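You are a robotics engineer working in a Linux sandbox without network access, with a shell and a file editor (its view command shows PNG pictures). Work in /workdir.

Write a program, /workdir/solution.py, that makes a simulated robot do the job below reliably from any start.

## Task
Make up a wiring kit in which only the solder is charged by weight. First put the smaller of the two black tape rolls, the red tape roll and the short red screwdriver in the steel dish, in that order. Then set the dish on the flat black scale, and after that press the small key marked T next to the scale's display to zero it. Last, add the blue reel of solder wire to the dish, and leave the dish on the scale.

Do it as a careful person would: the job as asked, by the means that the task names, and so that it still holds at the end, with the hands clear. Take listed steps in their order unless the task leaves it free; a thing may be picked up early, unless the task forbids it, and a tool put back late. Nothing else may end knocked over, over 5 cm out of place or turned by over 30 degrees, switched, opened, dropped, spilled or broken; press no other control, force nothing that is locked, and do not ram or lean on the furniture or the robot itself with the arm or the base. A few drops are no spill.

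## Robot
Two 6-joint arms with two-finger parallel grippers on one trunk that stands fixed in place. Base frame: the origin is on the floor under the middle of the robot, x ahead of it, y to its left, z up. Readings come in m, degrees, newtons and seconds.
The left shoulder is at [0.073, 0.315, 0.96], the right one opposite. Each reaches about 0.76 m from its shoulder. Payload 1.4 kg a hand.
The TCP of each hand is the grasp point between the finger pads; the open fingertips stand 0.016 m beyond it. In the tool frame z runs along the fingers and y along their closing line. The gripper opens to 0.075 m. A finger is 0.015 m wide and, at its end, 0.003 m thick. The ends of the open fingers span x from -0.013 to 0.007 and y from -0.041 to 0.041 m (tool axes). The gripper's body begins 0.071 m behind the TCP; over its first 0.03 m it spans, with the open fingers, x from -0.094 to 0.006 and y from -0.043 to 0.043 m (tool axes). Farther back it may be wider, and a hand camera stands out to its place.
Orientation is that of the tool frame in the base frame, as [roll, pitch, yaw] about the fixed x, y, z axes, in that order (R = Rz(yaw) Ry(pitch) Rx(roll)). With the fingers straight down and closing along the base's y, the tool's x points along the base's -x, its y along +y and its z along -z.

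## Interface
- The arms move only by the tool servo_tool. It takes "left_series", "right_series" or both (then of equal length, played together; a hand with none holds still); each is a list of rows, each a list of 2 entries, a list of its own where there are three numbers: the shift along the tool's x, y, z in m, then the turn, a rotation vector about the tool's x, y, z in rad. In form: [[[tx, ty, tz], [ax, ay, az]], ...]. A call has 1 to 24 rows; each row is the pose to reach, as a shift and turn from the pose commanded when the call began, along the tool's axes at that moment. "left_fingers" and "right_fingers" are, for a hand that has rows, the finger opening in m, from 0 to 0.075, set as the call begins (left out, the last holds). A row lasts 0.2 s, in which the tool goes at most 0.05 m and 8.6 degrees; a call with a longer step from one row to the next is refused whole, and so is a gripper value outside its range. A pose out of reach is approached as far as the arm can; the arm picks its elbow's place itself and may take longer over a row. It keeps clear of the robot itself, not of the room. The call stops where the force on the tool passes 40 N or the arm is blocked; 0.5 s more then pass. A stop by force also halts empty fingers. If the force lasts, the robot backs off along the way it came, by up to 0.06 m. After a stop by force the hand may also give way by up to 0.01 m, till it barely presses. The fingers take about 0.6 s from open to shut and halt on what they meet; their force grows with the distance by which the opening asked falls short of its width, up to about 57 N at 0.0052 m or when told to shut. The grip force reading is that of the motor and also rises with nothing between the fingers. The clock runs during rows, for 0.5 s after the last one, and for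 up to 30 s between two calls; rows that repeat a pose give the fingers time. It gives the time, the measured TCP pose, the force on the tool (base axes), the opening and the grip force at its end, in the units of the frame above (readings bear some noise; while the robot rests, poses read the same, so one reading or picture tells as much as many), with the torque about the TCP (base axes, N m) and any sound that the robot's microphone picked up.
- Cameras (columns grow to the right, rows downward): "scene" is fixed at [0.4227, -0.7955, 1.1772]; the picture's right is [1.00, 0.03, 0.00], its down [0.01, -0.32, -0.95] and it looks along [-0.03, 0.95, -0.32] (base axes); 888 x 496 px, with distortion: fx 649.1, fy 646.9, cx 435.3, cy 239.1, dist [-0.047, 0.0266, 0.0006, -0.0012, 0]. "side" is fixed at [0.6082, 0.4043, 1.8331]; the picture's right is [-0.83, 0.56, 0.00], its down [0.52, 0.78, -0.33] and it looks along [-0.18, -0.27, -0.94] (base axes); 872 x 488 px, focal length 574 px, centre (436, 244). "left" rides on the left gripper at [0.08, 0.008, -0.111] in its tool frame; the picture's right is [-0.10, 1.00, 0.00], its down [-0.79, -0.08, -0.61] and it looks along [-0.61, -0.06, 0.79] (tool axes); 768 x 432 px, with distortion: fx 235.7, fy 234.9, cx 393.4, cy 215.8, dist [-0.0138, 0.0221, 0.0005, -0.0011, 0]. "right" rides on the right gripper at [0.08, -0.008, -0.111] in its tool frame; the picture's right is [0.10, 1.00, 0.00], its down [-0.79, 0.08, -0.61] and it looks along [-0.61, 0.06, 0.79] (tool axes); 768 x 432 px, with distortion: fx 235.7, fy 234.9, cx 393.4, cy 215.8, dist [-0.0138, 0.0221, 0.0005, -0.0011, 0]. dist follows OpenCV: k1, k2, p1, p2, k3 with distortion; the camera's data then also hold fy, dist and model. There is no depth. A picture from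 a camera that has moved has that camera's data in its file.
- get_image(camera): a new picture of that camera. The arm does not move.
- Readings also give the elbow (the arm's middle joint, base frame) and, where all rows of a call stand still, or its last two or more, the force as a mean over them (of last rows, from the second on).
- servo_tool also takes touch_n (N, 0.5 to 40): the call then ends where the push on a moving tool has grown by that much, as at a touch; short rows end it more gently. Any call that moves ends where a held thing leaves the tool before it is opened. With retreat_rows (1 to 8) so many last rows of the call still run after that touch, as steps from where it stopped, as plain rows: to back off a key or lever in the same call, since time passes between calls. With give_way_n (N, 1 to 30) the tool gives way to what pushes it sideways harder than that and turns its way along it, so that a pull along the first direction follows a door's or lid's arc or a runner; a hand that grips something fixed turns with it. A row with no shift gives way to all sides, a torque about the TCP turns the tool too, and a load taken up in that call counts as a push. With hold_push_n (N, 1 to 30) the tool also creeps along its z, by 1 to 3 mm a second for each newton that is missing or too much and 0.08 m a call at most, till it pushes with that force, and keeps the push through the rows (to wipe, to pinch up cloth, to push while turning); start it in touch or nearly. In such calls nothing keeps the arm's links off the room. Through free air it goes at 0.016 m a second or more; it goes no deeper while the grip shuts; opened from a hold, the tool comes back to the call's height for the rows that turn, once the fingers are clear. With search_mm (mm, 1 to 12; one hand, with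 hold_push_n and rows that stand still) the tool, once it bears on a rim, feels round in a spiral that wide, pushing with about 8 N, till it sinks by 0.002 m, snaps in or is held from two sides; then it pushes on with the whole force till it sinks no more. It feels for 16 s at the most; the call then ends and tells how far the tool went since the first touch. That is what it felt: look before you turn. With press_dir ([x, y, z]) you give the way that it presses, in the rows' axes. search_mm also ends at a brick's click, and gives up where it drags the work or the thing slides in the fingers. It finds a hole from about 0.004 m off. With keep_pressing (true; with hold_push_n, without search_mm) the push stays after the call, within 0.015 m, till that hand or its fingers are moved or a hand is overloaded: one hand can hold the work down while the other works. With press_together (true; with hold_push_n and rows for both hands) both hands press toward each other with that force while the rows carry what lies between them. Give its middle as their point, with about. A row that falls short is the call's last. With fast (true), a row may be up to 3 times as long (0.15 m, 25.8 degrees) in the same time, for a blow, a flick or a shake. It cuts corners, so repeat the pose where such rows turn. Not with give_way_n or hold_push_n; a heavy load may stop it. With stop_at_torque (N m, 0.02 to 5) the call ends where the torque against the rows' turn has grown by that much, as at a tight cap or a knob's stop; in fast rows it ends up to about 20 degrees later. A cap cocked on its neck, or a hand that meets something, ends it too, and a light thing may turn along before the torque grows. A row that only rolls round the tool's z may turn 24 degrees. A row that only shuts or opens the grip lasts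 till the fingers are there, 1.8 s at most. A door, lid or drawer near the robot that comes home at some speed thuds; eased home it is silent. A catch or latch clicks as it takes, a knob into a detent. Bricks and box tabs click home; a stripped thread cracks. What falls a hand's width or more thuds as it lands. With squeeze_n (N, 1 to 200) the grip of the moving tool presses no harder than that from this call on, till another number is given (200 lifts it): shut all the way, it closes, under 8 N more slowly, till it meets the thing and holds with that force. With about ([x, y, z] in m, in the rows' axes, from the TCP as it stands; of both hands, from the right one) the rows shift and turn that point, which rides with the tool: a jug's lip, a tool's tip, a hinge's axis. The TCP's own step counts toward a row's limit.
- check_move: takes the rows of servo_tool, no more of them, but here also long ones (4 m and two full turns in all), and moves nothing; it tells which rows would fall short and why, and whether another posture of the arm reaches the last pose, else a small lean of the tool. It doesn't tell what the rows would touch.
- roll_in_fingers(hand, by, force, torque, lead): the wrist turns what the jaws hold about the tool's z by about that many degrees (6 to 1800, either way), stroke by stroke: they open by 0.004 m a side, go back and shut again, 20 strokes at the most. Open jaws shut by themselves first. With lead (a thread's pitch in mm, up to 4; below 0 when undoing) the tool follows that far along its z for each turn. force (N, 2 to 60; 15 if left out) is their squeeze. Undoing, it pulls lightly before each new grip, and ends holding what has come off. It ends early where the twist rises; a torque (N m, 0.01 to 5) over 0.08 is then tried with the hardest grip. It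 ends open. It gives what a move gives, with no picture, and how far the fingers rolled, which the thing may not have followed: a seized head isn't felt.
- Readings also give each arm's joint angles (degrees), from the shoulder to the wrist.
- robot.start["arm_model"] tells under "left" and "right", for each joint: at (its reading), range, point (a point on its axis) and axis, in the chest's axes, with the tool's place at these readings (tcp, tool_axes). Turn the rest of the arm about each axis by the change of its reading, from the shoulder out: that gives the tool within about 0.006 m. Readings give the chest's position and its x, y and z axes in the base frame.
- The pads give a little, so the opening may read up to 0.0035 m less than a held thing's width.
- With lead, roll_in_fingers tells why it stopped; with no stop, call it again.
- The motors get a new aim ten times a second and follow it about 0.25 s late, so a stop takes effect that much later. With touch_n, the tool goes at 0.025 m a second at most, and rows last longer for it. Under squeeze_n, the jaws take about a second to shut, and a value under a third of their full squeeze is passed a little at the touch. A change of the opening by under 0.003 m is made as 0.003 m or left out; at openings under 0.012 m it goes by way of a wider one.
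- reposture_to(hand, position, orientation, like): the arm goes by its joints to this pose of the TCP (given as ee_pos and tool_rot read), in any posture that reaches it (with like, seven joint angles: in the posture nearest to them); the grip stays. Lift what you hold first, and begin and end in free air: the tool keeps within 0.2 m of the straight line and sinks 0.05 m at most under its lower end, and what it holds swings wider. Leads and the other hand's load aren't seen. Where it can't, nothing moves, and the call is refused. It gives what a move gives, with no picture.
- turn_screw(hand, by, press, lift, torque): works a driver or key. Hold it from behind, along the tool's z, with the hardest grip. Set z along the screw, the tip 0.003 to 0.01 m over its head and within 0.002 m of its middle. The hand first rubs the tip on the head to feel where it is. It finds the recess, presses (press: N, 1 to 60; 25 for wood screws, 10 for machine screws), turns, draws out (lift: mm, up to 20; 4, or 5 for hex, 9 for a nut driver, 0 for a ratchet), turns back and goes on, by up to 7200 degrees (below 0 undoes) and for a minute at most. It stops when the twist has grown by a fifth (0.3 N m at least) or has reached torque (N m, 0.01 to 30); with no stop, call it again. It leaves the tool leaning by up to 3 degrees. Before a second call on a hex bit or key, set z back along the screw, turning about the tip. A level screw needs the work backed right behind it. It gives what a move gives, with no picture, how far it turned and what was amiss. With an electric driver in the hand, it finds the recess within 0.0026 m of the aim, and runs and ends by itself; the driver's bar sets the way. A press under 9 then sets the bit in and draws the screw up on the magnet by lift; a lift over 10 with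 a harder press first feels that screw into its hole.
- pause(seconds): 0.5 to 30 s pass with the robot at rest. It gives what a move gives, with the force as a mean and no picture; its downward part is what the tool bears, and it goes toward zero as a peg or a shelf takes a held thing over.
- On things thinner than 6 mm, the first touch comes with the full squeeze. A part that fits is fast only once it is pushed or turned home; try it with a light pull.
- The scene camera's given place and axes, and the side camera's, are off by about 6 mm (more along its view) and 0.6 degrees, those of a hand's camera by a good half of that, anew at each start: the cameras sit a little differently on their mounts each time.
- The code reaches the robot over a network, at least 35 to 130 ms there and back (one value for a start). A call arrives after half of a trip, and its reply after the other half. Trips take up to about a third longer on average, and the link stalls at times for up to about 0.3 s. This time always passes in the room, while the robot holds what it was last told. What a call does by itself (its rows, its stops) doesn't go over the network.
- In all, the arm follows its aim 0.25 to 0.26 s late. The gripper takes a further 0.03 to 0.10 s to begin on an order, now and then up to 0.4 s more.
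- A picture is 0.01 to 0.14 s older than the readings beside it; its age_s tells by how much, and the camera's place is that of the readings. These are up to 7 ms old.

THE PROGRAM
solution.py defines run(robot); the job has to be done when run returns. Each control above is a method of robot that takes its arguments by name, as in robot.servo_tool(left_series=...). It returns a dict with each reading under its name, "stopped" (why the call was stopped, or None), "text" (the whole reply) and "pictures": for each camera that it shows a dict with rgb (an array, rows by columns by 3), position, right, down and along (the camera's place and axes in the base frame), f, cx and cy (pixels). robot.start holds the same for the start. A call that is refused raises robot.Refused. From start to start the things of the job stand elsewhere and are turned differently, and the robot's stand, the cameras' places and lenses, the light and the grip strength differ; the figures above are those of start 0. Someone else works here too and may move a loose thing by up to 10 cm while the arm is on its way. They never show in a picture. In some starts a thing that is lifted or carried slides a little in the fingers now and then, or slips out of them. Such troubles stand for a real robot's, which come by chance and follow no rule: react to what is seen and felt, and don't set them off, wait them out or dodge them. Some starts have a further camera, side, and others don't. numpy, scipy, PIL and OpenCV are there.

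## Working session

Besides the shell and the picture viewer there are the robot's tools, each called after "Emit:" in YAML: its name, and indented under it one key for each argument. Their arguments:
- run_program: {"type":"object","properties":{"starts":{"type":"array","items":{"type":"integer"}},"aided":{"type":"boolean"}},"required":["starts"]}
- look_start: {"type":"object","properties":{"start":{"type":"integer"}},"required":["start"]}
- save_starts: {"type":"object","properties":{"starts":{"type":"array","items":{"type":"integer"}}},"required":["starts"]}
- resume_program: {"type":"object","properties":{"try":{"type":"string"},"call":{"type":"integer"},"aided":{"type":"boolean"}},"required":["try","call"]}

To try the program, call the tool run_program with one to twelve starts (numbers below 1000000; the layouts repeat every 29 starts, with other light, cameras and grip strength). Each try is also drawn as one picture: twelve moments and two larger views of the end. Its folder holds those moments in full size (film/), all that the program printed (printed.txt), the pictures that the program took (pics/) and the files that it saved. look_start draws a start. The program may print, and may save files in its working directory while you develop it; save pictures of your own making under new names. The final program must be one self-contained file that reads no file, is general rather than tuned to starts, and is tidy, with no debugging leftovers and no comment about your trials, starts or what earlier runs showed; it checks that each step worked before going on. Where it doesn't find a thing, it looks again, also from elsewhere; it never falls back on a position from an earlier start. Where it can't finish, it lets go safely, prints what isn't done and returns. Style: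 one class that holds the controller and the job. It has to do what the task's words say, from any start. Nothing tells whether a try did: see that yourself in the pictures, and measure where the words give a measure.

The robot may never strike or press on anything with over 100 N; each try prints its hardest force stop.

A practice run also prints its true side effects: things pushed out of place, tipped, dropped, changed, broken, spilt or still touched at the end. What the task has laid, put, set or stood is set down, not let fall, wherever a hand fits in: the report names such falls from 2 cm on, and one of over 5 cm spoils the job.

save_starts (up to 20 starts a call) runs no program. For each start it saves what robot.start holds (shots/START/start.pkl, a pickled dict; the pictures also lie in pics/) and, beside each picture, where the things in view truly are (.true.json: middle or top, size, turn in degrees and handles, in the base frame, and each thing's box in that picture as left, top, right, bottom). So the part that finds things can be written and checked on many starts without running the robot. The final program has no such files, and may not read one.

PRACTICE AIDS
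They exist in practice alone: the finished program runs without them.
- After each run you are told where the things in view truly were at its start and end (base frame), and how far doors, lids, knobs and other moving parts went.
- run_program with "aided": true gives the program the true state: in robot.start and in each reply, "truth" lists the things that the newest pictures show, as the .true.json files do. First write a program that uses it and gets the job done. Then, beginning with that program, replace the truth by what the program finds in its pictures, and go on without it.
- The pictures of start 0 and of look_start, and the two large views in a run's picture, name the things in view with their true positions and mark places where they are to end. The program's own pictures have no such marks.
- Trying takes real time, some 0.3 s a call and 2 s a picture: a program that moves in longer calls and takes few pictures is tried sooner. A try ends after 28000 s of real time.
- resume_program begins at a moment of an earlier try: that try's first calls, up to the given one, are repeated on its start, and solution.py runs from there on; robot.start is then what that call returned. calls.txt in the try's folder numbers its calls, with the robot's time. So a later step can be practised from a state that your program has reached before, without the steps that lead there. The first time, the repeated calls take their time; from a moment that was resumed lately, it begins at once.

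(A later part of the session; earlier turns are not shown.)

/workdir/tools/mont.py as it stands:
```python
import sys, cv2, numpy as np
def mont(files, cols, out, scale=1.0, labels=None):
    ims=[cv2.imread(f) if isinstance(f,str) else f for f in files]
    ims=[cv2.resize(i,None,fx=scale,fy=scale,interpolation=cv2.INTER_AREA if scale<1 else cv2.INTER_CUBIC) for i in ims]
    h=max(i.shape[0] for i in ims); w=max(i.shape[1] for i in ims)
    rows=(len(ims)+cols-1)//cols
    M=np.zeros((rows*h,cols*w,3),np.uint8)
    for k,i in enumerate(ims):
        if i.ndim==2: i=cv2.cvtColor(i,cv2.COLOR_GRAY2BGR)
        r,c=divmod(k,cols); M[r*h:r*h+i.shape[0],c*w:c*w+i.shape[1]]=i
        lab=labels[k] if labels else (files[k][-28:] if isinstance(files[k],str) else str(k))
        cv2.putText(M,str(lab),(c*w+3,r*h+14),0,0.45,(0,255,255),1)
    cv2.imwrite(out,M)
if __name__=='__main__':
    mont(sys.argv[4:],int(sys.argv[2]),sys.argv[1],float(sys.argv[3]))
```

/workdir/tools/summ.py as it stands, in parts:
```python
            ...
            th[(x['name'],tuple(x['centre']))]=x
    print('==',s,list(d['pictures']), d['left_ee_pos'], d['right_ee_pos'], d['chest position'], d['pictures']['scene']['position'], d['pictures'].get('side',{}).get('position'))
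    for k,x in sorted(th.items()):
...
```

View /workdir/view/a.png

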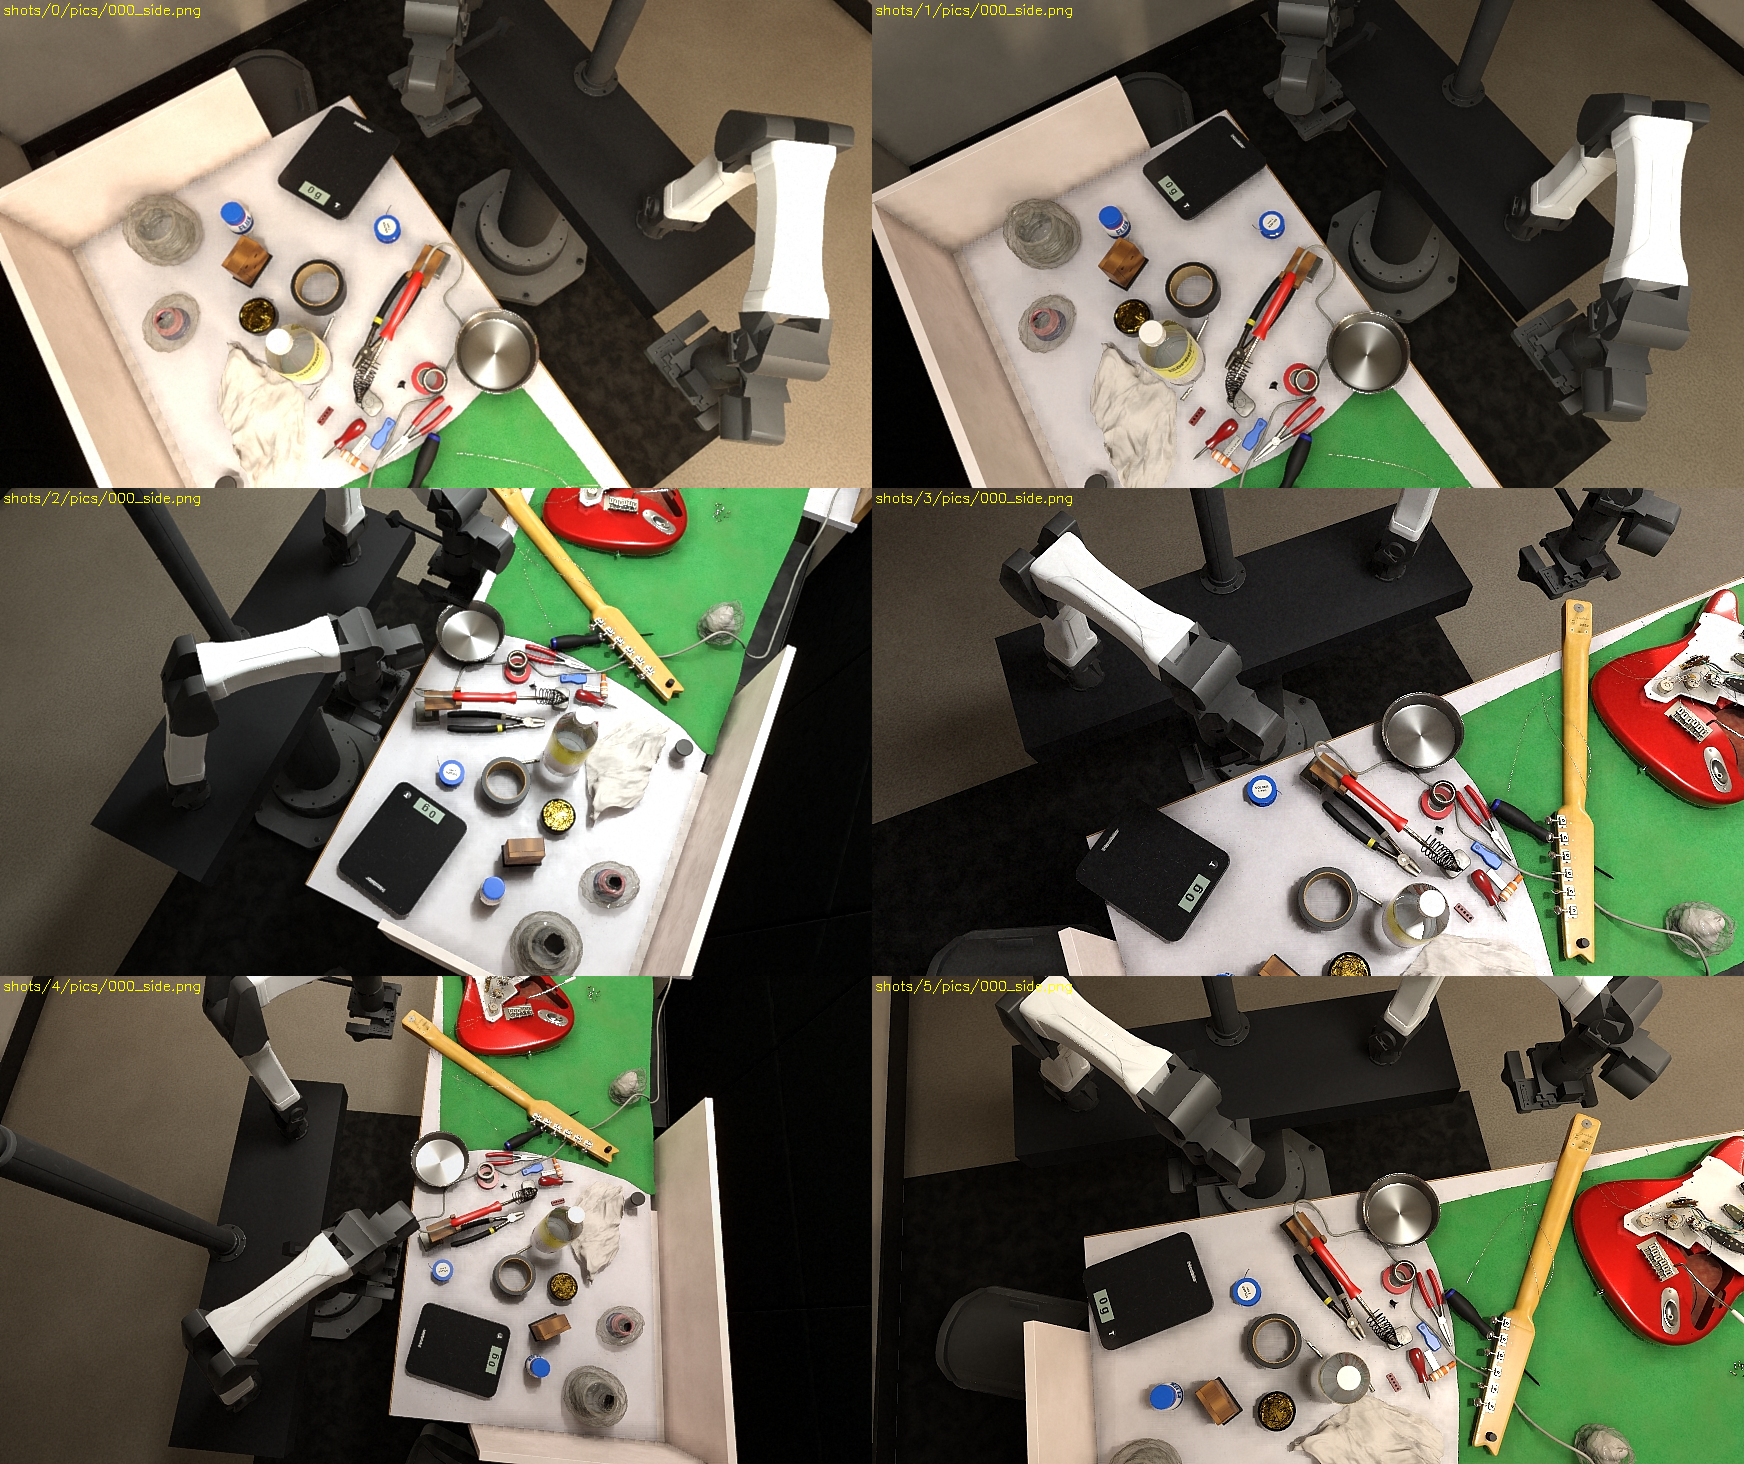

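View /workdir/view/b.png

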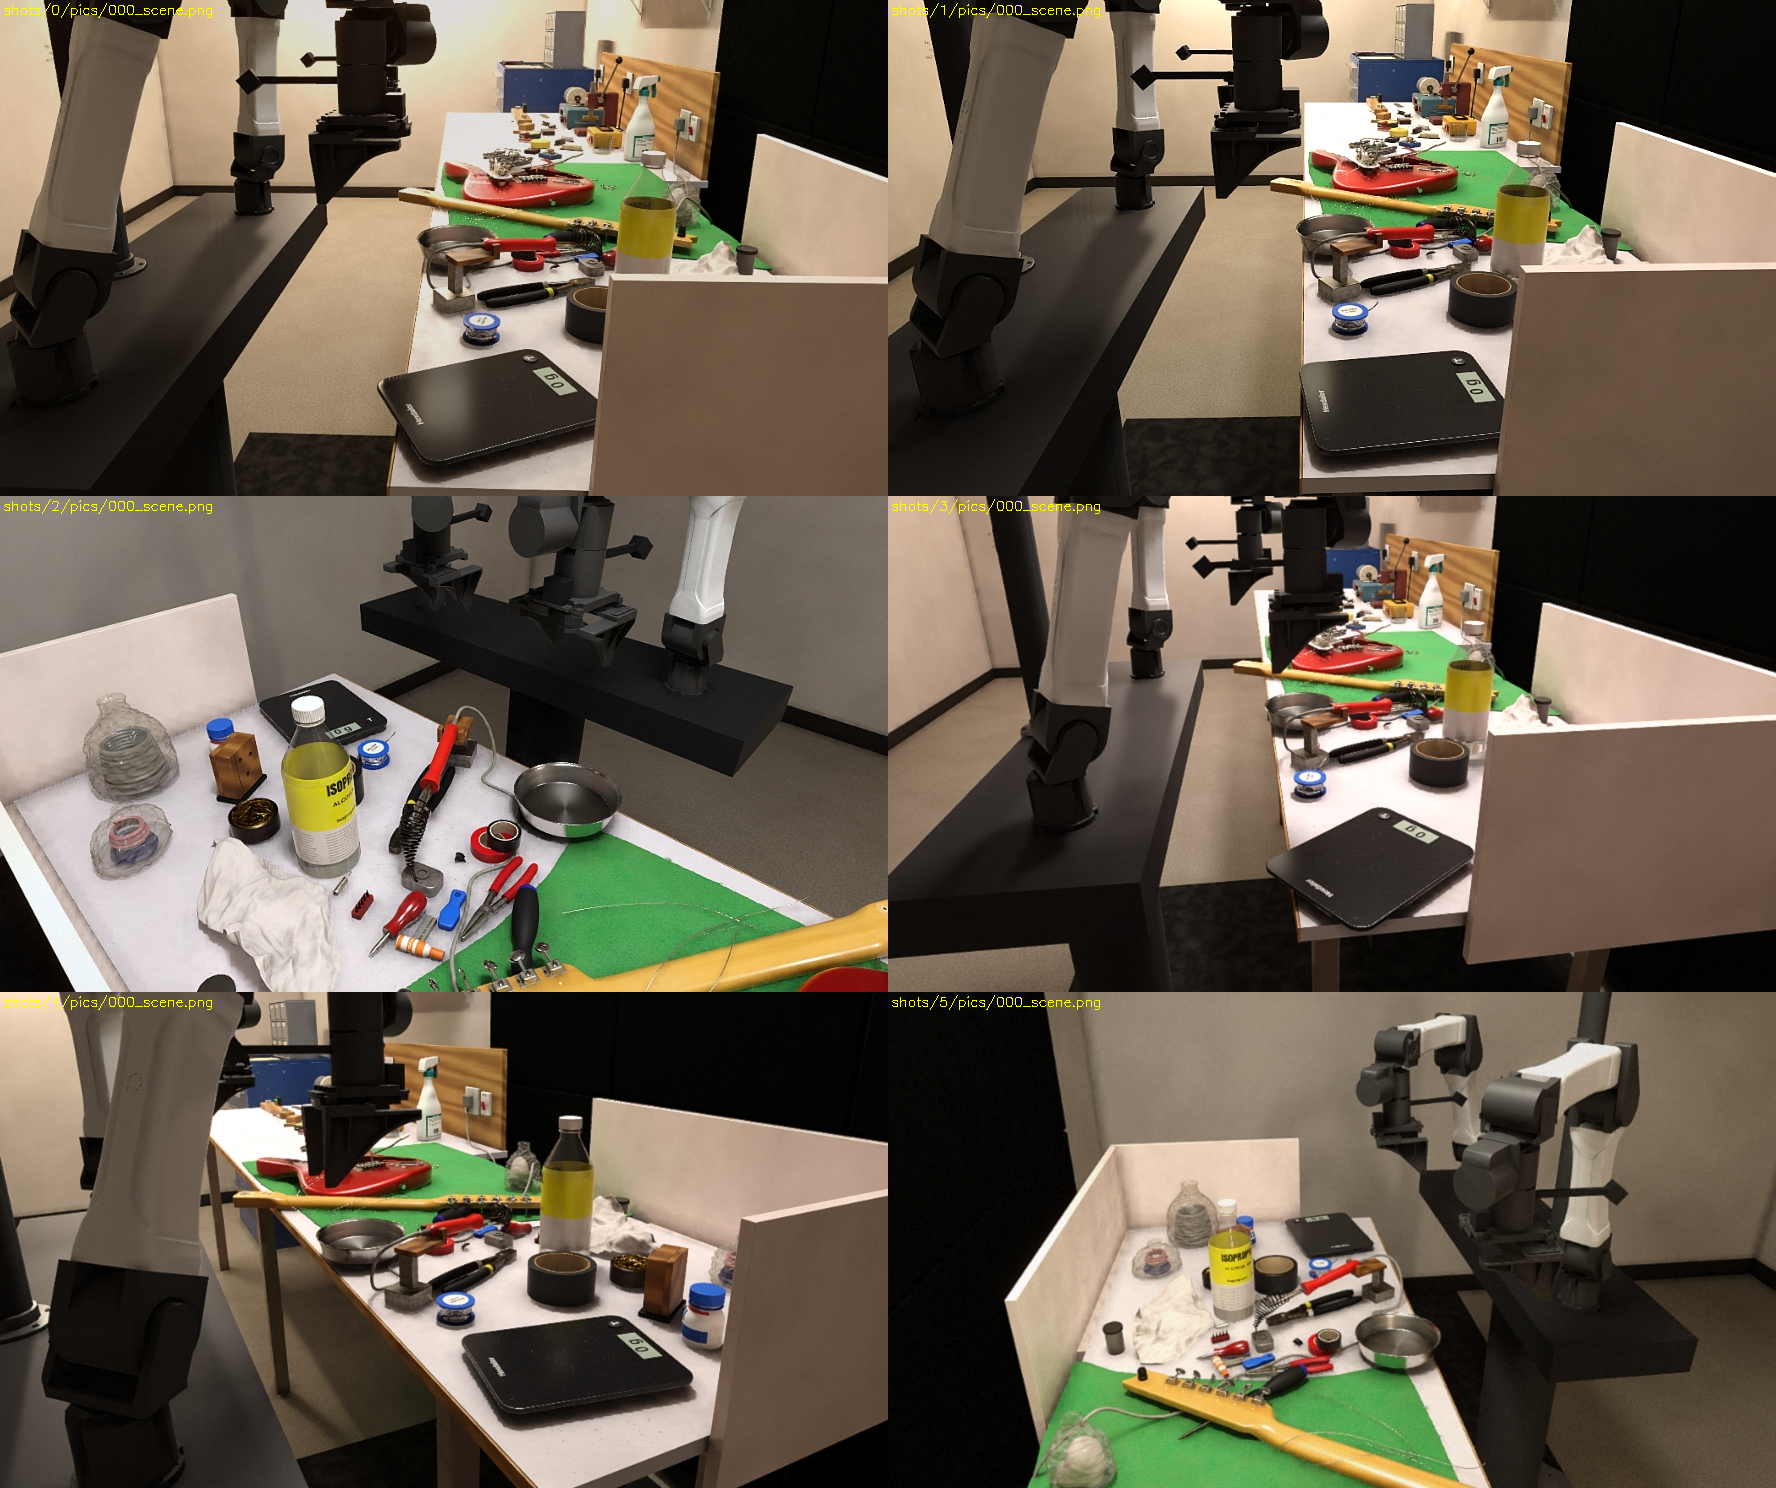

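```bash
cd /workdir; cat > tools/kin.py <<'E'
import pickle, numpy as np
from scipy.spatial.transform import Rotation as Ro
from scipy.optimize import least_squares
class Arm:
    def __init__(s,m,chest=(0,0,0.96)):
        s.at=np.array(m['at']); s.rng=np.array(m['range']); s.pt=np.array(m['point'])+chest; ax=np.array(m['axis'])
        s.ax=ax/np.maximum(np.linalg.norm(ax,axis=1,keepdims=True),1e-9); s.tcp=np.array(m['tcp'])+chest
        s.R=Ro.from_matrix(np.array(m['tool_axes']).T).as_matrix()
    def fk(s,q,allp=False):
        R=np.eye(3); t=np.zeros(3); P=[];A=[]
        for i in range(7):
            P.append(R@s.pt[i]+t); A.append(R@s.ax[i])
            r=Ro.from_rotvec(s.ax[i]*np.radians(q[i]-s.at[i])).as_matrix()
            t=R@(s.pt[i]-r@s.pt[i])+t; R=R@r
        if allp: return R@s.tcp+t,R@s.R,np.array(P),np.array(A)
        return R@s.tcp+t,R@s.R
    def ik(s,p,R,q0=None):
        idx=[0,1,3,4,5,6]; q=np.array(s.at if q0 is None else q0,float)
        def f(x):
            q[idx]=x; a,b=s.fk(q); return np.r_[a-p,0.3*Ro.from_matrix(b@R.T).as_rotvec()]
        r=least_squares(f,np.clip(q[idx],s.rng[idx,0]+.1,s.rng[idx,1]-.1),bounds=(s.rng[idx,0],s.rng[idx,1]))
        q[idx]=r.x; return q.copy(),np.linalg.norm(r.fun)
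def pose(yaw,lean,roll=0):
    # lean outward about horizontal axis, heading yaw
    return Ro.from_euler('z',yaw,degrees=True).as_matrix()@Ro.from_euler('y',180-lean,degrees=True).as_matrix()@Ro.from_euler('z',roll,degrees=True).as_matrix()
if __name__=='__main__':
    d=pickle.load(open('shots/0/start.pkl','rb'))
    L=Arm(d['arm_model']['left'])
    print(L.fk(L.at))
    for z in (0.775,0.80,0.85,0.9,0.95,1.0,1.05):
      out=[]
      for lean in (0,10,20,30,35,40,45,50,60):
        best=None;lo=None
        for x in np.arange(0.2,0.9,0.005):
            q,e=L.ik(np.array([x,0.3,z]),pose(0,lean),[0,40,0,80,50,90,0] if best is None else best[1])
            if e<1e-3:
                best=(x,q); lo=lo or x
            elif best: break
        out.append(f'{lean}:{lo:.2f}-{best[0]:.3f}' if best else f'{lean}:none')
      print(z,out, best[1].round(0))
E
python3 tools/kin.py
python3 - <<'E'
import cv2
a=cv2.imread('/workdir/shots/2/pics/000_scene.png')[220:496,330:660]
b=cv2.imread('/workdir/shots/0/pics/000_scene.png')[0:276,180:510]
import numpy as np
b=(255*(b/255.)**0.5).astype('uint8')
cv2.imwrite('/workdir/view/a.png',cv2.resize(np.hstack([a,b]),None,fx=2.8,fy=2.8,interpolation=cv2.INTER_CUBIC))
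E
```

```text
(array([0.2059, 0.5174, 0.9927]), array([[-0.99999477, -0.00248875, -0.00206397],
       [-0.00251172,  0.99993415,  0.01119786],
       [ 0.00203596,  0.01120298, -0.99993517]]))
0.775 ['0:0.20-0.550', '10:0.20-0.590', '20:0.20-0.635', '30:0.24-0.675', '35:0.26-0.695', '40:0.28-0.715', '45:0.31-0.735', '50:0.32-0.750', '60:0.36-0.780'] [-0. 88.  0. 23.  9. 90. -0.]
0.8 ['0:0.20-0.545', '10:0.20-0.585', '20:0.20-0.630', '30:0.21-0.670', '35:0.24-0.695', '40:0.27-0.715', '45:0.30-0.730', '50:0.32-0.750', '60:0.35-0.780'] [-0. 85.  0. 25. 10. 90. -0.]
0.85 ['0:0.20-0.535', '10:0.20-0.575', '20:0.20-0.620', '30:0.20-0.665', '35:0.20-0.685', '40:0.20-0.705', '45:0.20-0.725', '50:0.27-0.745', '60:0.34-0.780'] [-0. 83.  0. 16. 20. 90. -0.]
0.9 ['0:0.20-0.510', '10:0.20-0.560', '20:0.20-0.605', '30:0.20-0.650', '35:0.20-0.670', '40:0.20-0.695', '45:0.20-0.715', '50:0.20-0.735', '60:0.24-0.770'] [-0. 73.  0. 26. 21. 90. -0.]
0.95 ['0:0.20-0.475', '10:0.20-0.535', '20:0.20-0.580', '30:0.20-0.630', '35:0.20-0.650', '40:0.20-0.675', '45:0.20-0.695', '50:0.20-0.720', '60:0.22-0.760'] [-0. 71.  0. 19. 30. 90. -0.]
1.0 ['0:0.20-0.415', '10:0.20-0.495', '20:0.20-0.555', '30:0.20-0.600', '35:0.20-0.625', '40:0.20-0.650', '45:0.20-0.675', '50:0.20-0.700', '60:0.20-0.740'] [-0. 62.  0. 25. 33. 90. -0.]
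1.05 ['0:none', '10:0.21-0.420', '20:0.20-0.510', '30:0.20-0.565', '35:0.20-0.590', '40:0.20-0.620', '45:0.20-0.645', '50:0.20-0.670', '60:0.20-0.720'] [-0. 61.  0. 14. 45. 90. -0.]
```

View /workdir/view/a.png

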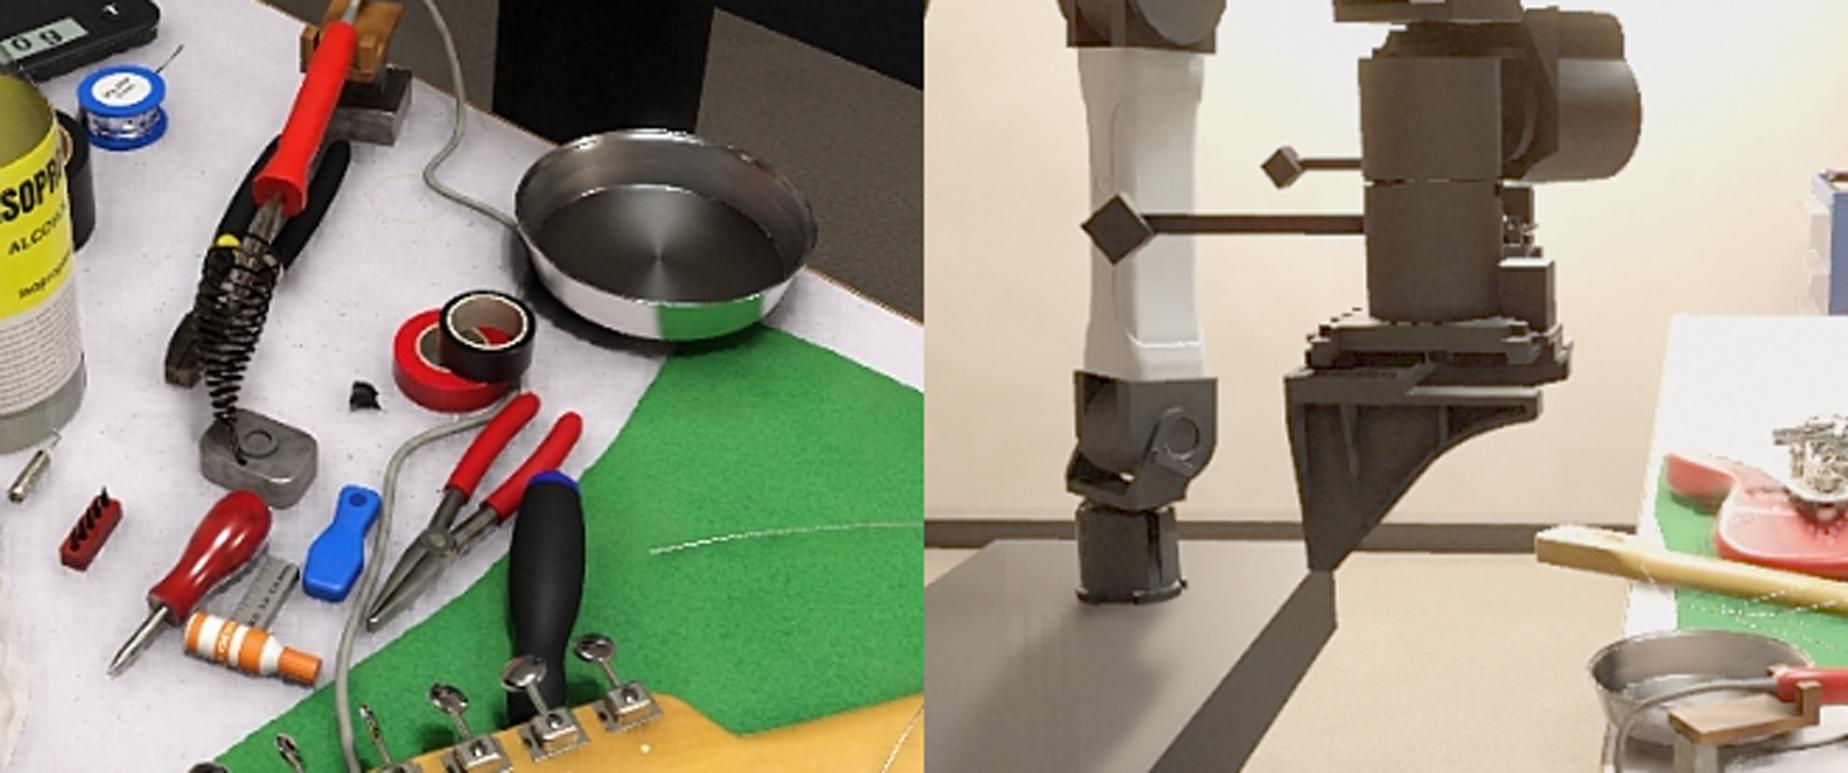

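```bash
cd /workdir; cat > tools/geo.py <<'E'
import numpy as np, cv2, pickle, json
def K(p): return np.array([[p['f'],0,p['cx']],[0,p.get('fy',p['f']),p['cy']],[0,0,1.]])
def Rc(p):
    R=np.array([p['right'],p['down'],p['along']],float).T
    u,_,v=np.linalg.svd(R); return u@v
def proj(p,X,R=None,t=None):
    R=Rc(p) if R is None else R; t=np.array(p['position']) if t is None else t
    c=(np.asarray(X,float)-t)@R; z=np.maximum(c[...,2],1e-6); x=c[...,0]/z;y=c[...,1]/z
    d=p.get('dist',[0]*5); r2=np.minimum(x*x+y*y,9); k=1+d[0]*r2+d[1]*r2**2+d[4]*r2**3
    xd=x*k+2*d[2]*x*y+d[3]*(r2+2*x*x); yd=y*k+d[2]*(r2+2*y*y)+2*d[3]*x*y
    return np.stack([p['f']*xd+p['cx'],p.get('fy',p['f'])*yd+p['cy']],-1)
def ray(p,uv,R=None):
    R=Rc(p) if R is None else R
    n=cv2.undistortPointsIter(np.asarray(uv,float).reshape(-1,1,2),K(p),np.array(p.get('dist',[0]*5),float),None,None,(3,30,1e-9)).reshape(-1,2)
    return np.c_[n,np.ones(len(n))]@R.T
def ortho(p,z,x0,x1,y0,y1,res=0.001,R=None,t=None):
    X,Y=np.meshgrid(np.arange(x1,x0,-res),np.arange(y1,y0,-res),indexing='ij')
    uv=proj(p,np.stack([X,Y,np.full_like(X,z)],-1),R,t).astype('float32')
    return cv2.remap(p['rgb'],uv[...,0],uv[...,1],cv2.INTER_CUBIC)
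def grid(im,x0,x1,y0,y1,res,step=0.1):
    im=im.copy()
    for x in np.arange(np.ceil(x0/step)*step,x1,step):
        r=int((x1-x)/res); cv2.line(im,(0,r),(im.shape[1],r),(0,200,255),1); cv2.putText(im,f'x{x:.2f}',(2,r-2),0,0.45,(255,0,255),1)
    for y in np.arange(np.ceil(y0/step)*step,y1,step):
        c=int((y1-y)/res); cv2.line(im,(c,0),(c,im.shape[0]),(0,200,255),1); cv2.putText(im,f'y{y:.2f}',(c+2,12),0,0.45,(255,0,255),1)
    return im
E
python3 - <<'E'
import sys; sys.path.insert(0,'/workdir/tools')
from geo import *
d=pickle.load(open('/workdir/shots/15/start.pkl','rb')); p=d['pictures']['side']
t=np.array(p['position'])+[0.05,0,0]
im=grid(ortho(p,0.765,0.25,1.05,-0.45,0.7,0.0008,t=t),0.25,1.05,-0.45,0.7,0.0008)
cv2.imwrite('/workdir/view/a.png',im[...,::-1])
E
cat > solution.py <<'E'
import os, pickle, numpy as np
from scipy.spatial.transform import Rotation as Ro
def pose(yaw,lean,roll=0):
    return (Ro.from_euler('z',yaw,degrees=True)*Ro.from_euler('y',180-lean,degrees=True)*Ro.from_euler('z',roll,degrees=True))
def run(robot):
    print(os.getcwd(), os.listdir('.'), os.path.exists('/workdir/tools'))
    print({k:v for k,v in robot.start.items() if k not in('pictures','text','arm_model')})
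    r=robot.check_move(left_series=[[[0,0,-0.02],[0,0,0]],[[-0.9,0,0],[0,0,0]]]); print(r)
    log=[]
    def rec(r,tag):
        print(tag,r['text'], list(r.get('pictures',{})), list(r))
        log.append((tag,r))
    R=pose(0,0); p=np.array([0.36,0.33,0.97])
    rec(robot.reposture_to(hand='left',position=list(p),orientation=list(R.as_euler('xyz',degrees=True))),'rep')
    rec(robot.get_image(camera='left'),'img')
    for q,R2 in [([0.45,0.33,0.93],pose(0,0)),([0.52,0.33,0.95],pose(0,20)),([0.60,0.33,0.93],pose(0,35)),([0.66,0.32,0.86],pose(0,42)),([0.52,0.31,0.87],pose(0,5))]:
        q=np.array(q); t=R.inv().apply(q-p); w=(R.inv()*R2).as_rotvec()
        n=int(max(np.linalg.norm(t)/0.02,np.linalg.norm(w)/0.08,1))+1
        rows=[[list(t*k/n),list(w*k/n)] for k in range(1,n+1)]
        rec(robot.servo_tool(left_series=rows),f'mv {q}')
        p,R=q,R2
        rec(robot.get_image(camera='left'),'img')
    pickle.dump(log,open('log.pkl','wb'))
E
```

```text
(no output)
```

View /workdir/view/a.png

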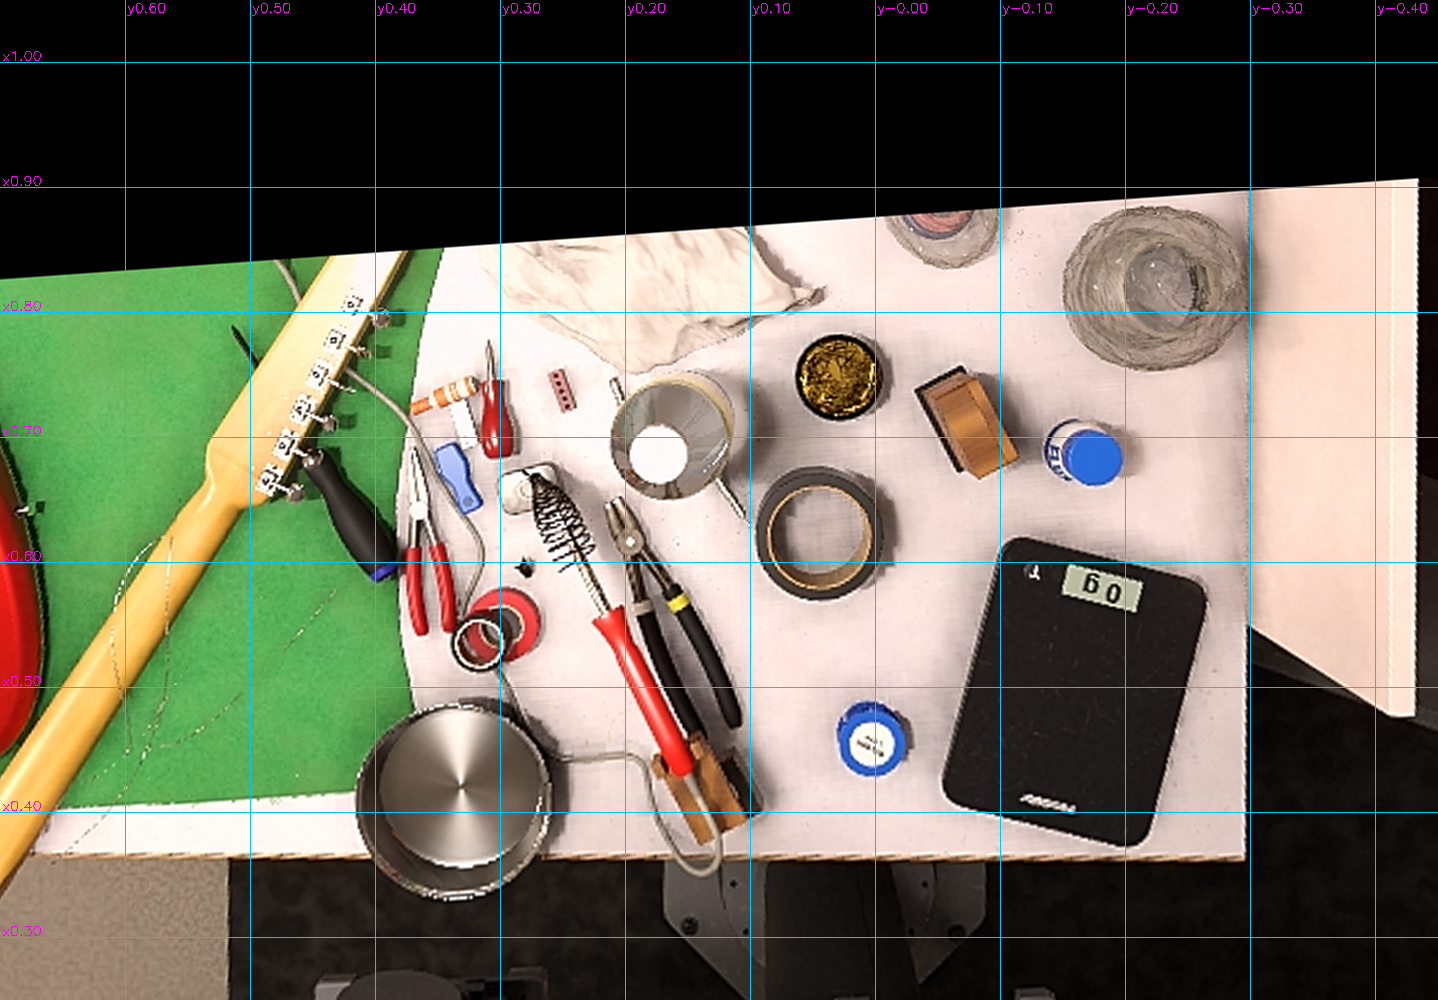

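Emit:
run_program:
  starts: [0]
  aided: true

```text
start 0: the program ran to its end; ended at 11 s after 13 calls; force stops 0; side effects: none; picture: runs/003_start0/film.png
truly, at the start (base frame, m): insulating tape middle [0.543, 0.308, 0.786], turned -90.0 degrees; steel parts dish middle [0.424, 0.327, 0.783], turned -92.0 degrees; insulating tape middle [0.552, 0.295, 0.768], turned -90.0 degrees; short screwdriver middle [0.732, 0.303, 0.77], turned -99.0 degrees; kitchen scale middle [0.462, -0.168, 0.769], turned 115.0 degrees; kitchen scale tare button middle [0.517, -0.082, 0.779], slid to -0.0 (shut 0.0, open 0.002); solder reel middle [0.458, 0.009, 0.783], turned -106.0 degrees; handle rest middle [0.439, 0.13, 0.808], turned -152.0 degrees; guitar string middle [0.501, 0.509, 0.767]; guitar string middle [0.502, 0.577, 0.777]; soldering iron middle [0.559, 0.195, 0.837], turned 28.0 degrees; slip-joint pliers handle middle [0.545, 0.146, 0.768], turned to 0.0 degrees (shut 0.0, open 28.0); guitar string middle [0.543, 0.591, 0.776]; guitar string middle [0.488, 0.753, 0.815]; slip-joint pliers middle [0.555, 0.172, 0.768], turned -155.0 degrees; guitar string middle [0.491, 0.757, 0.813]
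truly, at the end (base frame, m): insulating tape middle [0.543, 0.308, 0.786], turned -90.0 degrees; steel parts dish middle [0.424, 0.327, 0.783], turned -92.0 degrees; insulating tape middle [0.552, 0.295, 0.768], turned -90.0 degrees; short screwdriver middle [0.732, 0.303, 0.77], turned -99.0 degrees; kitchen scale middle [0.462, -0.168, 0.769], turned 115.0 degrees; kitchen scale tare button middle [0.517, -0.082, 0.779], slid to -0.0 (shut 0.0, open 0.002); solder reel middle [0.458, 0.009, 0.783], turned -106.0 degrees; long-nose pliers handle middle [0.599, 0.348, 0.766], turned to -0.0 degrees (shut 0.0, open 28.0); tape scrap middle [0.597, 0.282, 0.766], turned -90.0 degrees; soldering iron middle [0.559, 0.195, 0.837], turned 28.0 degrees; long-nose pliers middle [0.618, 0.364, 0.766], turned -173.0 degrees; iron stand middle [0.644, 0.255, 0.807], turned -165.0 degrees; slip-joint pliers middle [0.555, 0.172, 0.768], turned -155.0 degrees; large screwdriver middle [0.691, 0.448, 0.773], turned -65.0 degrees; pin puller middle [0.668, 0.331, 0.765], turned -156.0 degrees; slip-joint pliers handle middle [0.545, 0.146, 0.768], turned to 0.0 degrees (shut 0.0, open 28.0)
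truly, parts that move: kitchen scale tare button slides from 0 (shut) to 2 (open) mm: -0 at the start, -0 to -0 on the way, -0 at the end; slip-joint pliers handle turns from 0 (shut) to 28 (open) degrees: 0 at the start, 0 to 0 on the way, 0 at the end; long-nose pliers handle turns from 0 (shut) to 28 (open) degrees: -0 at the start, -0 to -0 on the way, -0 at the end; sixth tuner key turns from 0 (shut) to 360 (open) degrees: -0 at the start, -0 to -0 on the way, -0 at the end; fifth tuner key turns from 0 (shut) to 360 (open) degrees: -0 at the start, -0 to -0 on the way, -0 at the end
.8]
left_contact_force: [-7.3, 0.4, -0.3]
left_ft_torque: [-0.01, 0.09, -0.03]
left_finger_gap: 0.075
left_gripper_force: 0.1
left_joint angles: [-2.5, 50.5, 0.0, 65.6, 22.4, 88.6, -2.0]
left_elbow: [0.2842, 0.3101, 1.1282]
right_ee_pos: [0.2685, -0.0395, 0.9941]
right_tool_rot: [179.5, -0.2, -179.9]
right_contact_force: [-0.3, 0.0, -0.1]
right_ft_torque: [-0.03, 0.0, 0.0]
right_finger_gap: 0.075
right_gripper_force: 0.1
right_joint angles: [45.6, 20.3, 0.0, 77.5, 82.1, 89.5, 45.5]
right_elbow: [0.138, -0.22, 1.208]
left joints allow a turn about the tool's z of: [110.0, -120.0]
chest position: [0.0001, 0.0001, 0.96]
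chest axes: [[1.0, 0.0, 0.0], [0.0, 1.0, 0.0], [0.0, 0.0, 1.0]] [] ['stopped', 'text', 'time_s', 'left_ee_pos', 'left_tool_rot', 'left_contact_force', 'left_ft_torque', 'left_finger_gap', 'left_gripper_force', 'left_joint angles', 'left_elbow', 'right_ee_pos', 'right_tool_rot', 'right_contact_force', 'right_ft_torque', 'right_finger_gap', 'right_gripper_force', 'right_joint angles', 'right_elbow', "left joints allow a turn about the tool's z of", 'chest position', 'chest axes', 'truth', 'pictures']
img taken ['left'] ['stopped', 'text', 'taken', 'truth', 'pictures']
mv [0.52 0.31 0.87] time_s: 11.2
left_ee_pos: [0.5215, 0.3127, 0.8719]
left_tool_rot: [-179.7, 5.5, -179.9]
left_contact_force: [-12.3, 0.2, -1.3]
left_ft_torque: [0.02, -0.05, 0.09]
left_finger_gap: 0.075
left_gripper_force: 0.1
left_joint angles: [-1.6, 52.8, 0.0, 51.9, 69.8, 89.6, -1.5]
left_elbow: [0.2901, 0.3061, 1.12]
right_ee_pos: [0.2685, -0.0396, 0.9941]
right_tool_rot: [179.5, -0.2, -179.9]
right_contact_force: [0.0, 1.2, -0.2]
right_ft_torque: [-0.01, 0.01, -0.01]
right_finger_gap: 0.075
right_gripper_force: 0.1
right_joint angles: [45.6, 20.3, 0.0, 77.5, 82.1, 89.5, 45.5]
right_elbow: [0.138, -0.22, 1.208]
left joints allow a turn about the tool's z of: [120.0, -120.0]
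chest position: [0.0001, 0.0001, 0.96]
chest axes: [[1.0, 0.0, 0.0], [0.0, 1.0, 0.0], [0.0, 0.0, 1.0]] [] ['stopped', 'text', 'time_s', 'left_ee_pos', 'left_tool_rot', 'left_contact_force', 'left_ft_torque', 'left_finger_gap', 'left_gripper_force', 'left_joint angles', 'left_elbow', 'right_ee_pos', 'right_tool_rot', 'right_contact_force', 'right_ft_torque', 'right_finger_gap', 'right_gripper_force', 'right_joint angles', 'right_elbow', "left joints allow a turn about the tool's z of", 'chest position', 'chest axes', 'truth', 'pictures']
img taken ['left'] ['stopped', 'text', 'taken', 'truth', 'pictures']
```

```bash
cd /workdir; ls -R runs/003_start0 | head -60; cat runs/003_start0/calls.txt | cut -c1-200; grep -v "^right\|^chest" runs/003_start0/printed.txt | cut -c1-900 | head -90
```

```text
runs/003_start0:
calls.txt
film
film.png
log.pkl
pics
printed.txt
solution.py

runs/003_start0/film:
00_0s.png
01_0s.png
02_5s.png
03_5s.png
04_5s.png
05_5s.png
06_11s.png
07_11s.png
08_11s.png
09_11s.png
10_11s.png
11_11s.png

runs/003_start0/pics:
000_left.json
000_left.png
000_right.json
000_right.png
000_scene.json
000_scene.png
000_side.json
000_side.png
003_left.json
003_left.png
005_left.json
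005_left.png
008_left.json
008_left.png
010_left.json
010_left.png
012_left.json
012_left.png
015_left.json
015_left.png
1 0.1 s check_move
2 1.5 s reposture_to
3 1.7 s get_image
4 3.3 s servo_tool
5 3.5 s get_image
6 5.1 s servo_tool
7 5.2 s get_image
8 6.8 s servo_tool
9 7.0 s get_image
10 8.6 s servo_tool
11 8.7 s get_image
12 11.2 s servo_tool
13 11.3 s get_image
/workdir/runs/003_start0 ['.link', 'solution.py', 'printed.txt', 'pics'] True
{'stopped': None, 'time_s': 0.0, 'left_ee_pos': [0.206, 0.5173, 0.9928], 'left_tool_rot': [179.4, -0.1, -179.9], 'left_contact_force': [-0.3, -0.7, 0.0], 'left_ft_torque': [0.02, 0.01, -0.03], 'left_finger_gap': 0.075, 'left_gripper_force': 0.0, 'left_joint angles': [-48.6, 3.3, 0.0, 98.4, 78.0, 90.5, -48.4], 'left_elbow': [0.083, 0.3261, 1.224], 'right_ee_pos': [0.2685, -0.0396, 0.9941], 'right_tool_rot': [179.5, -0.2, -179.9], 'right_contact_force': [0.2, 0.2, 0.7], 'right_ft_torque': [0.03, -0.02, -0.01], 'right_finger_gap': 0.075, 'right_gripper_force': 0.0, 'right_joint angles': [45.7, 20.3, 0.0, 77.5, 82.1, 89.5, 45.5], 'right_elbow': [0.138, -0.22, 1.208], 'chest position': [0.0001, 0.0001, 0.96], 'chest axes': [[1.0, -0.0002, 0.0], [0.0002, 1.0, 0.0], [0.0, 0.0, 1.0]], 'truth': [{'name': 'insulating tape', 'centre': [0.543, 0.308, 0.786], 'size': [0.046, 0.046, 0.019], 'yaw': -90
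{'stopped': None, 'text': 'left hand would fall short: row 2 (row 2: joint 4 at its end (1 is at the shoulder); short by 0.77 m and 0.0 degrees; no clear posture reaches the last pose from here)', 'left hand would fall short': 'row 2 (row 2: joint 4 at its end (1 is at the shoulder); short by 0.77 m and 0.0 degrees; no clear posture reaches the last pose from here)', 'truth': [{'name': 'insulating tape', 'centre': [0.543, 0.308, 0.786], 'size': [0.046, 0.046, 0.019], 'yaw': -90.0, 'tilt': 0, 'foot_top_z': [0.776, 0.795]}, {'name': 'steel parts dish', 'centre': [0.424, 0.327, 0.783], 'size': [0.15, 0.146, 0.042], 'yaw': -92.0, 'tilt': 2, 'foot_top_z': [0.758, 0.807]}, {'name': 'insulating tape', 'centre': [0.552, 0.295, 0.768], 'size': [0.057, 0.057, 0.016], 'yaw': -90.0, 'tilt': 0, 'foot_top_z': [0.76, 0.776]}, {'name': 'short screwdriver', 'centre': [0.732, 0.303, 0.77], 'size': [0.027,
rep time_s: 1.5
left_ee_pos: [0.3593, 0.3309, 0.9713]
left_tool_rot: [-179.9, 0.8, 179.9]
left_contact_force: [-2.1, 0.6, 0.7]
left_ft_torque: [0.01, -0.04, -0.09]
left_finger_gap: 0.075
left_gripper_force: 0.1
left_joint angles: [-5.2, 15.2, 0.0, 89.0, 75.0, 89.9, -5.3]
left_elbow: [0.1491, 0.3079, 1.215]
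img taken ['left'] ['stopped', 'text', 'taken', 'truth', 'pictures']
mv [0.45 0.33 0.93] time_s: 3.3
left_ee_pos: [0.4481, 0.3323, 0.9349]
left_tool_rot: [-179.9, 0.6, 179.9]
left_contact_force: [-9.5, -0.7, -3.4]
left_ft_torque: [0.0, -0.04, -0.03]
left_finger_gap: 0.075
left_gripper_force: 0.1
left_joint angles: [-4.3, 36.8, 0.0, 65.9, 76.6, 89.8, -4.4]
left_elbow: [0.2381, 0.313, 1.1708]
left joints allow a turn about the tool's z of: [110.0, -120.0]
img taken ['left'] ['stopped', 'text', 'taken', 'truth', 'pictures']
mv [0.52 0.33 0.95] time_s: 5.1
left_ee_pos: [0.5185, 0.3329, 0.9458]
left_tool_rot: [179.8, 18.9, 179.8]
left_contact_force: [-0.4, 0.8, -1.0]
left_ft_torque: [0.08, 0.02, -0.03]
left_finger_gap: 0.075
left_gripper_force: 0.0
left_joint angles: [-4.1, 35.1, 0.0, 66.2, 59.9, 88.8, -4.1]
left_elbow: [0.231, 0.312, 1.1761]
left joints allow a turn about the tool's z of: [110.0, -120.0]
img taken ['left'] ['stopped', 'text', 'taken', 'truth', 'pictures']
mv [0.6  0.33 0.93] time_s: 6.8
left_ee_pos: [0.598, 0.333, 0.9376]
left_tool_rot: [179.2, 35.4, 179.9]
left_contact_force: [3.5, 0.9, 1.7]
left_ft_torque: [0.05, 0.11, -0.06]
left_finger_gap: 0.075
left_gripper_force: 0.1
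left_joint angles: [-3.7, 38.3, 0.0, 67.3, 39.0, 88.6, -3.1]
left_elbow: [0.2432, 0.3123, 1.167]
left joints allow a turn about the tool's z of: [110.0, -120.0]
img taken ['left'] ['stopped', 'text', 'taken', 'truth', 'pictures']
mv [0.66 0.32 0.86] time_s: 8.6
left_ee_pos: [0.6559, 0.323, 0.8645]
left_tool_rot: [179.7, 41.5, 179.8]
left_contact_force: [-7.3, 0.4, -0.3]
left_ft_torque: [-0.01, 0.09, -0.03]
left_finger_gap: 0.075
left_gripper_force: 0.1
left_joint angles: [-2.5, 50.5, 0.0, 65.6, 22.4, 88.6, -2.0]
left_elbow: [0.2842, 0.3101, 1.1282]
left joints allow a turn about the tool's z of: [110.0, -120.0]
img taken ['left'] ['stopped', 'text', 'taken', 'truth', 'pictures']
mv [0.52 0.31 0.87] time_s: 11.2
left_ee_pos: [0.5215, 0.3127, 0.8719]
left_tool_rot: [-179.7, 5.5, -179.9]
left_contact_force: [-12.3, 0.2, -1.3]
left_ft_torque: [0.02, -0.05, 0.09]
left_finger_gap: 0.075
left_gripper_force: 0.1
left_joint angles: [-1.6, 52.8, 0.0, 51.9, 69.8, 89.6, -1.5]
left_elbow: [0.2901, 0.3061, 1.12]
left joints allow a turn about the tool's z of: [120.0, -120.0]
img taken ['left'] ['stopped', 'text', 'taken', 'truth', 'pictures']
```

```bash
cd /workdir; python3 tools/mont.py view/a.png 2 1.15 runs/003_start0/pics/0{03,05,08,10,12,15}_left.png
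```

```text
(no output)
```

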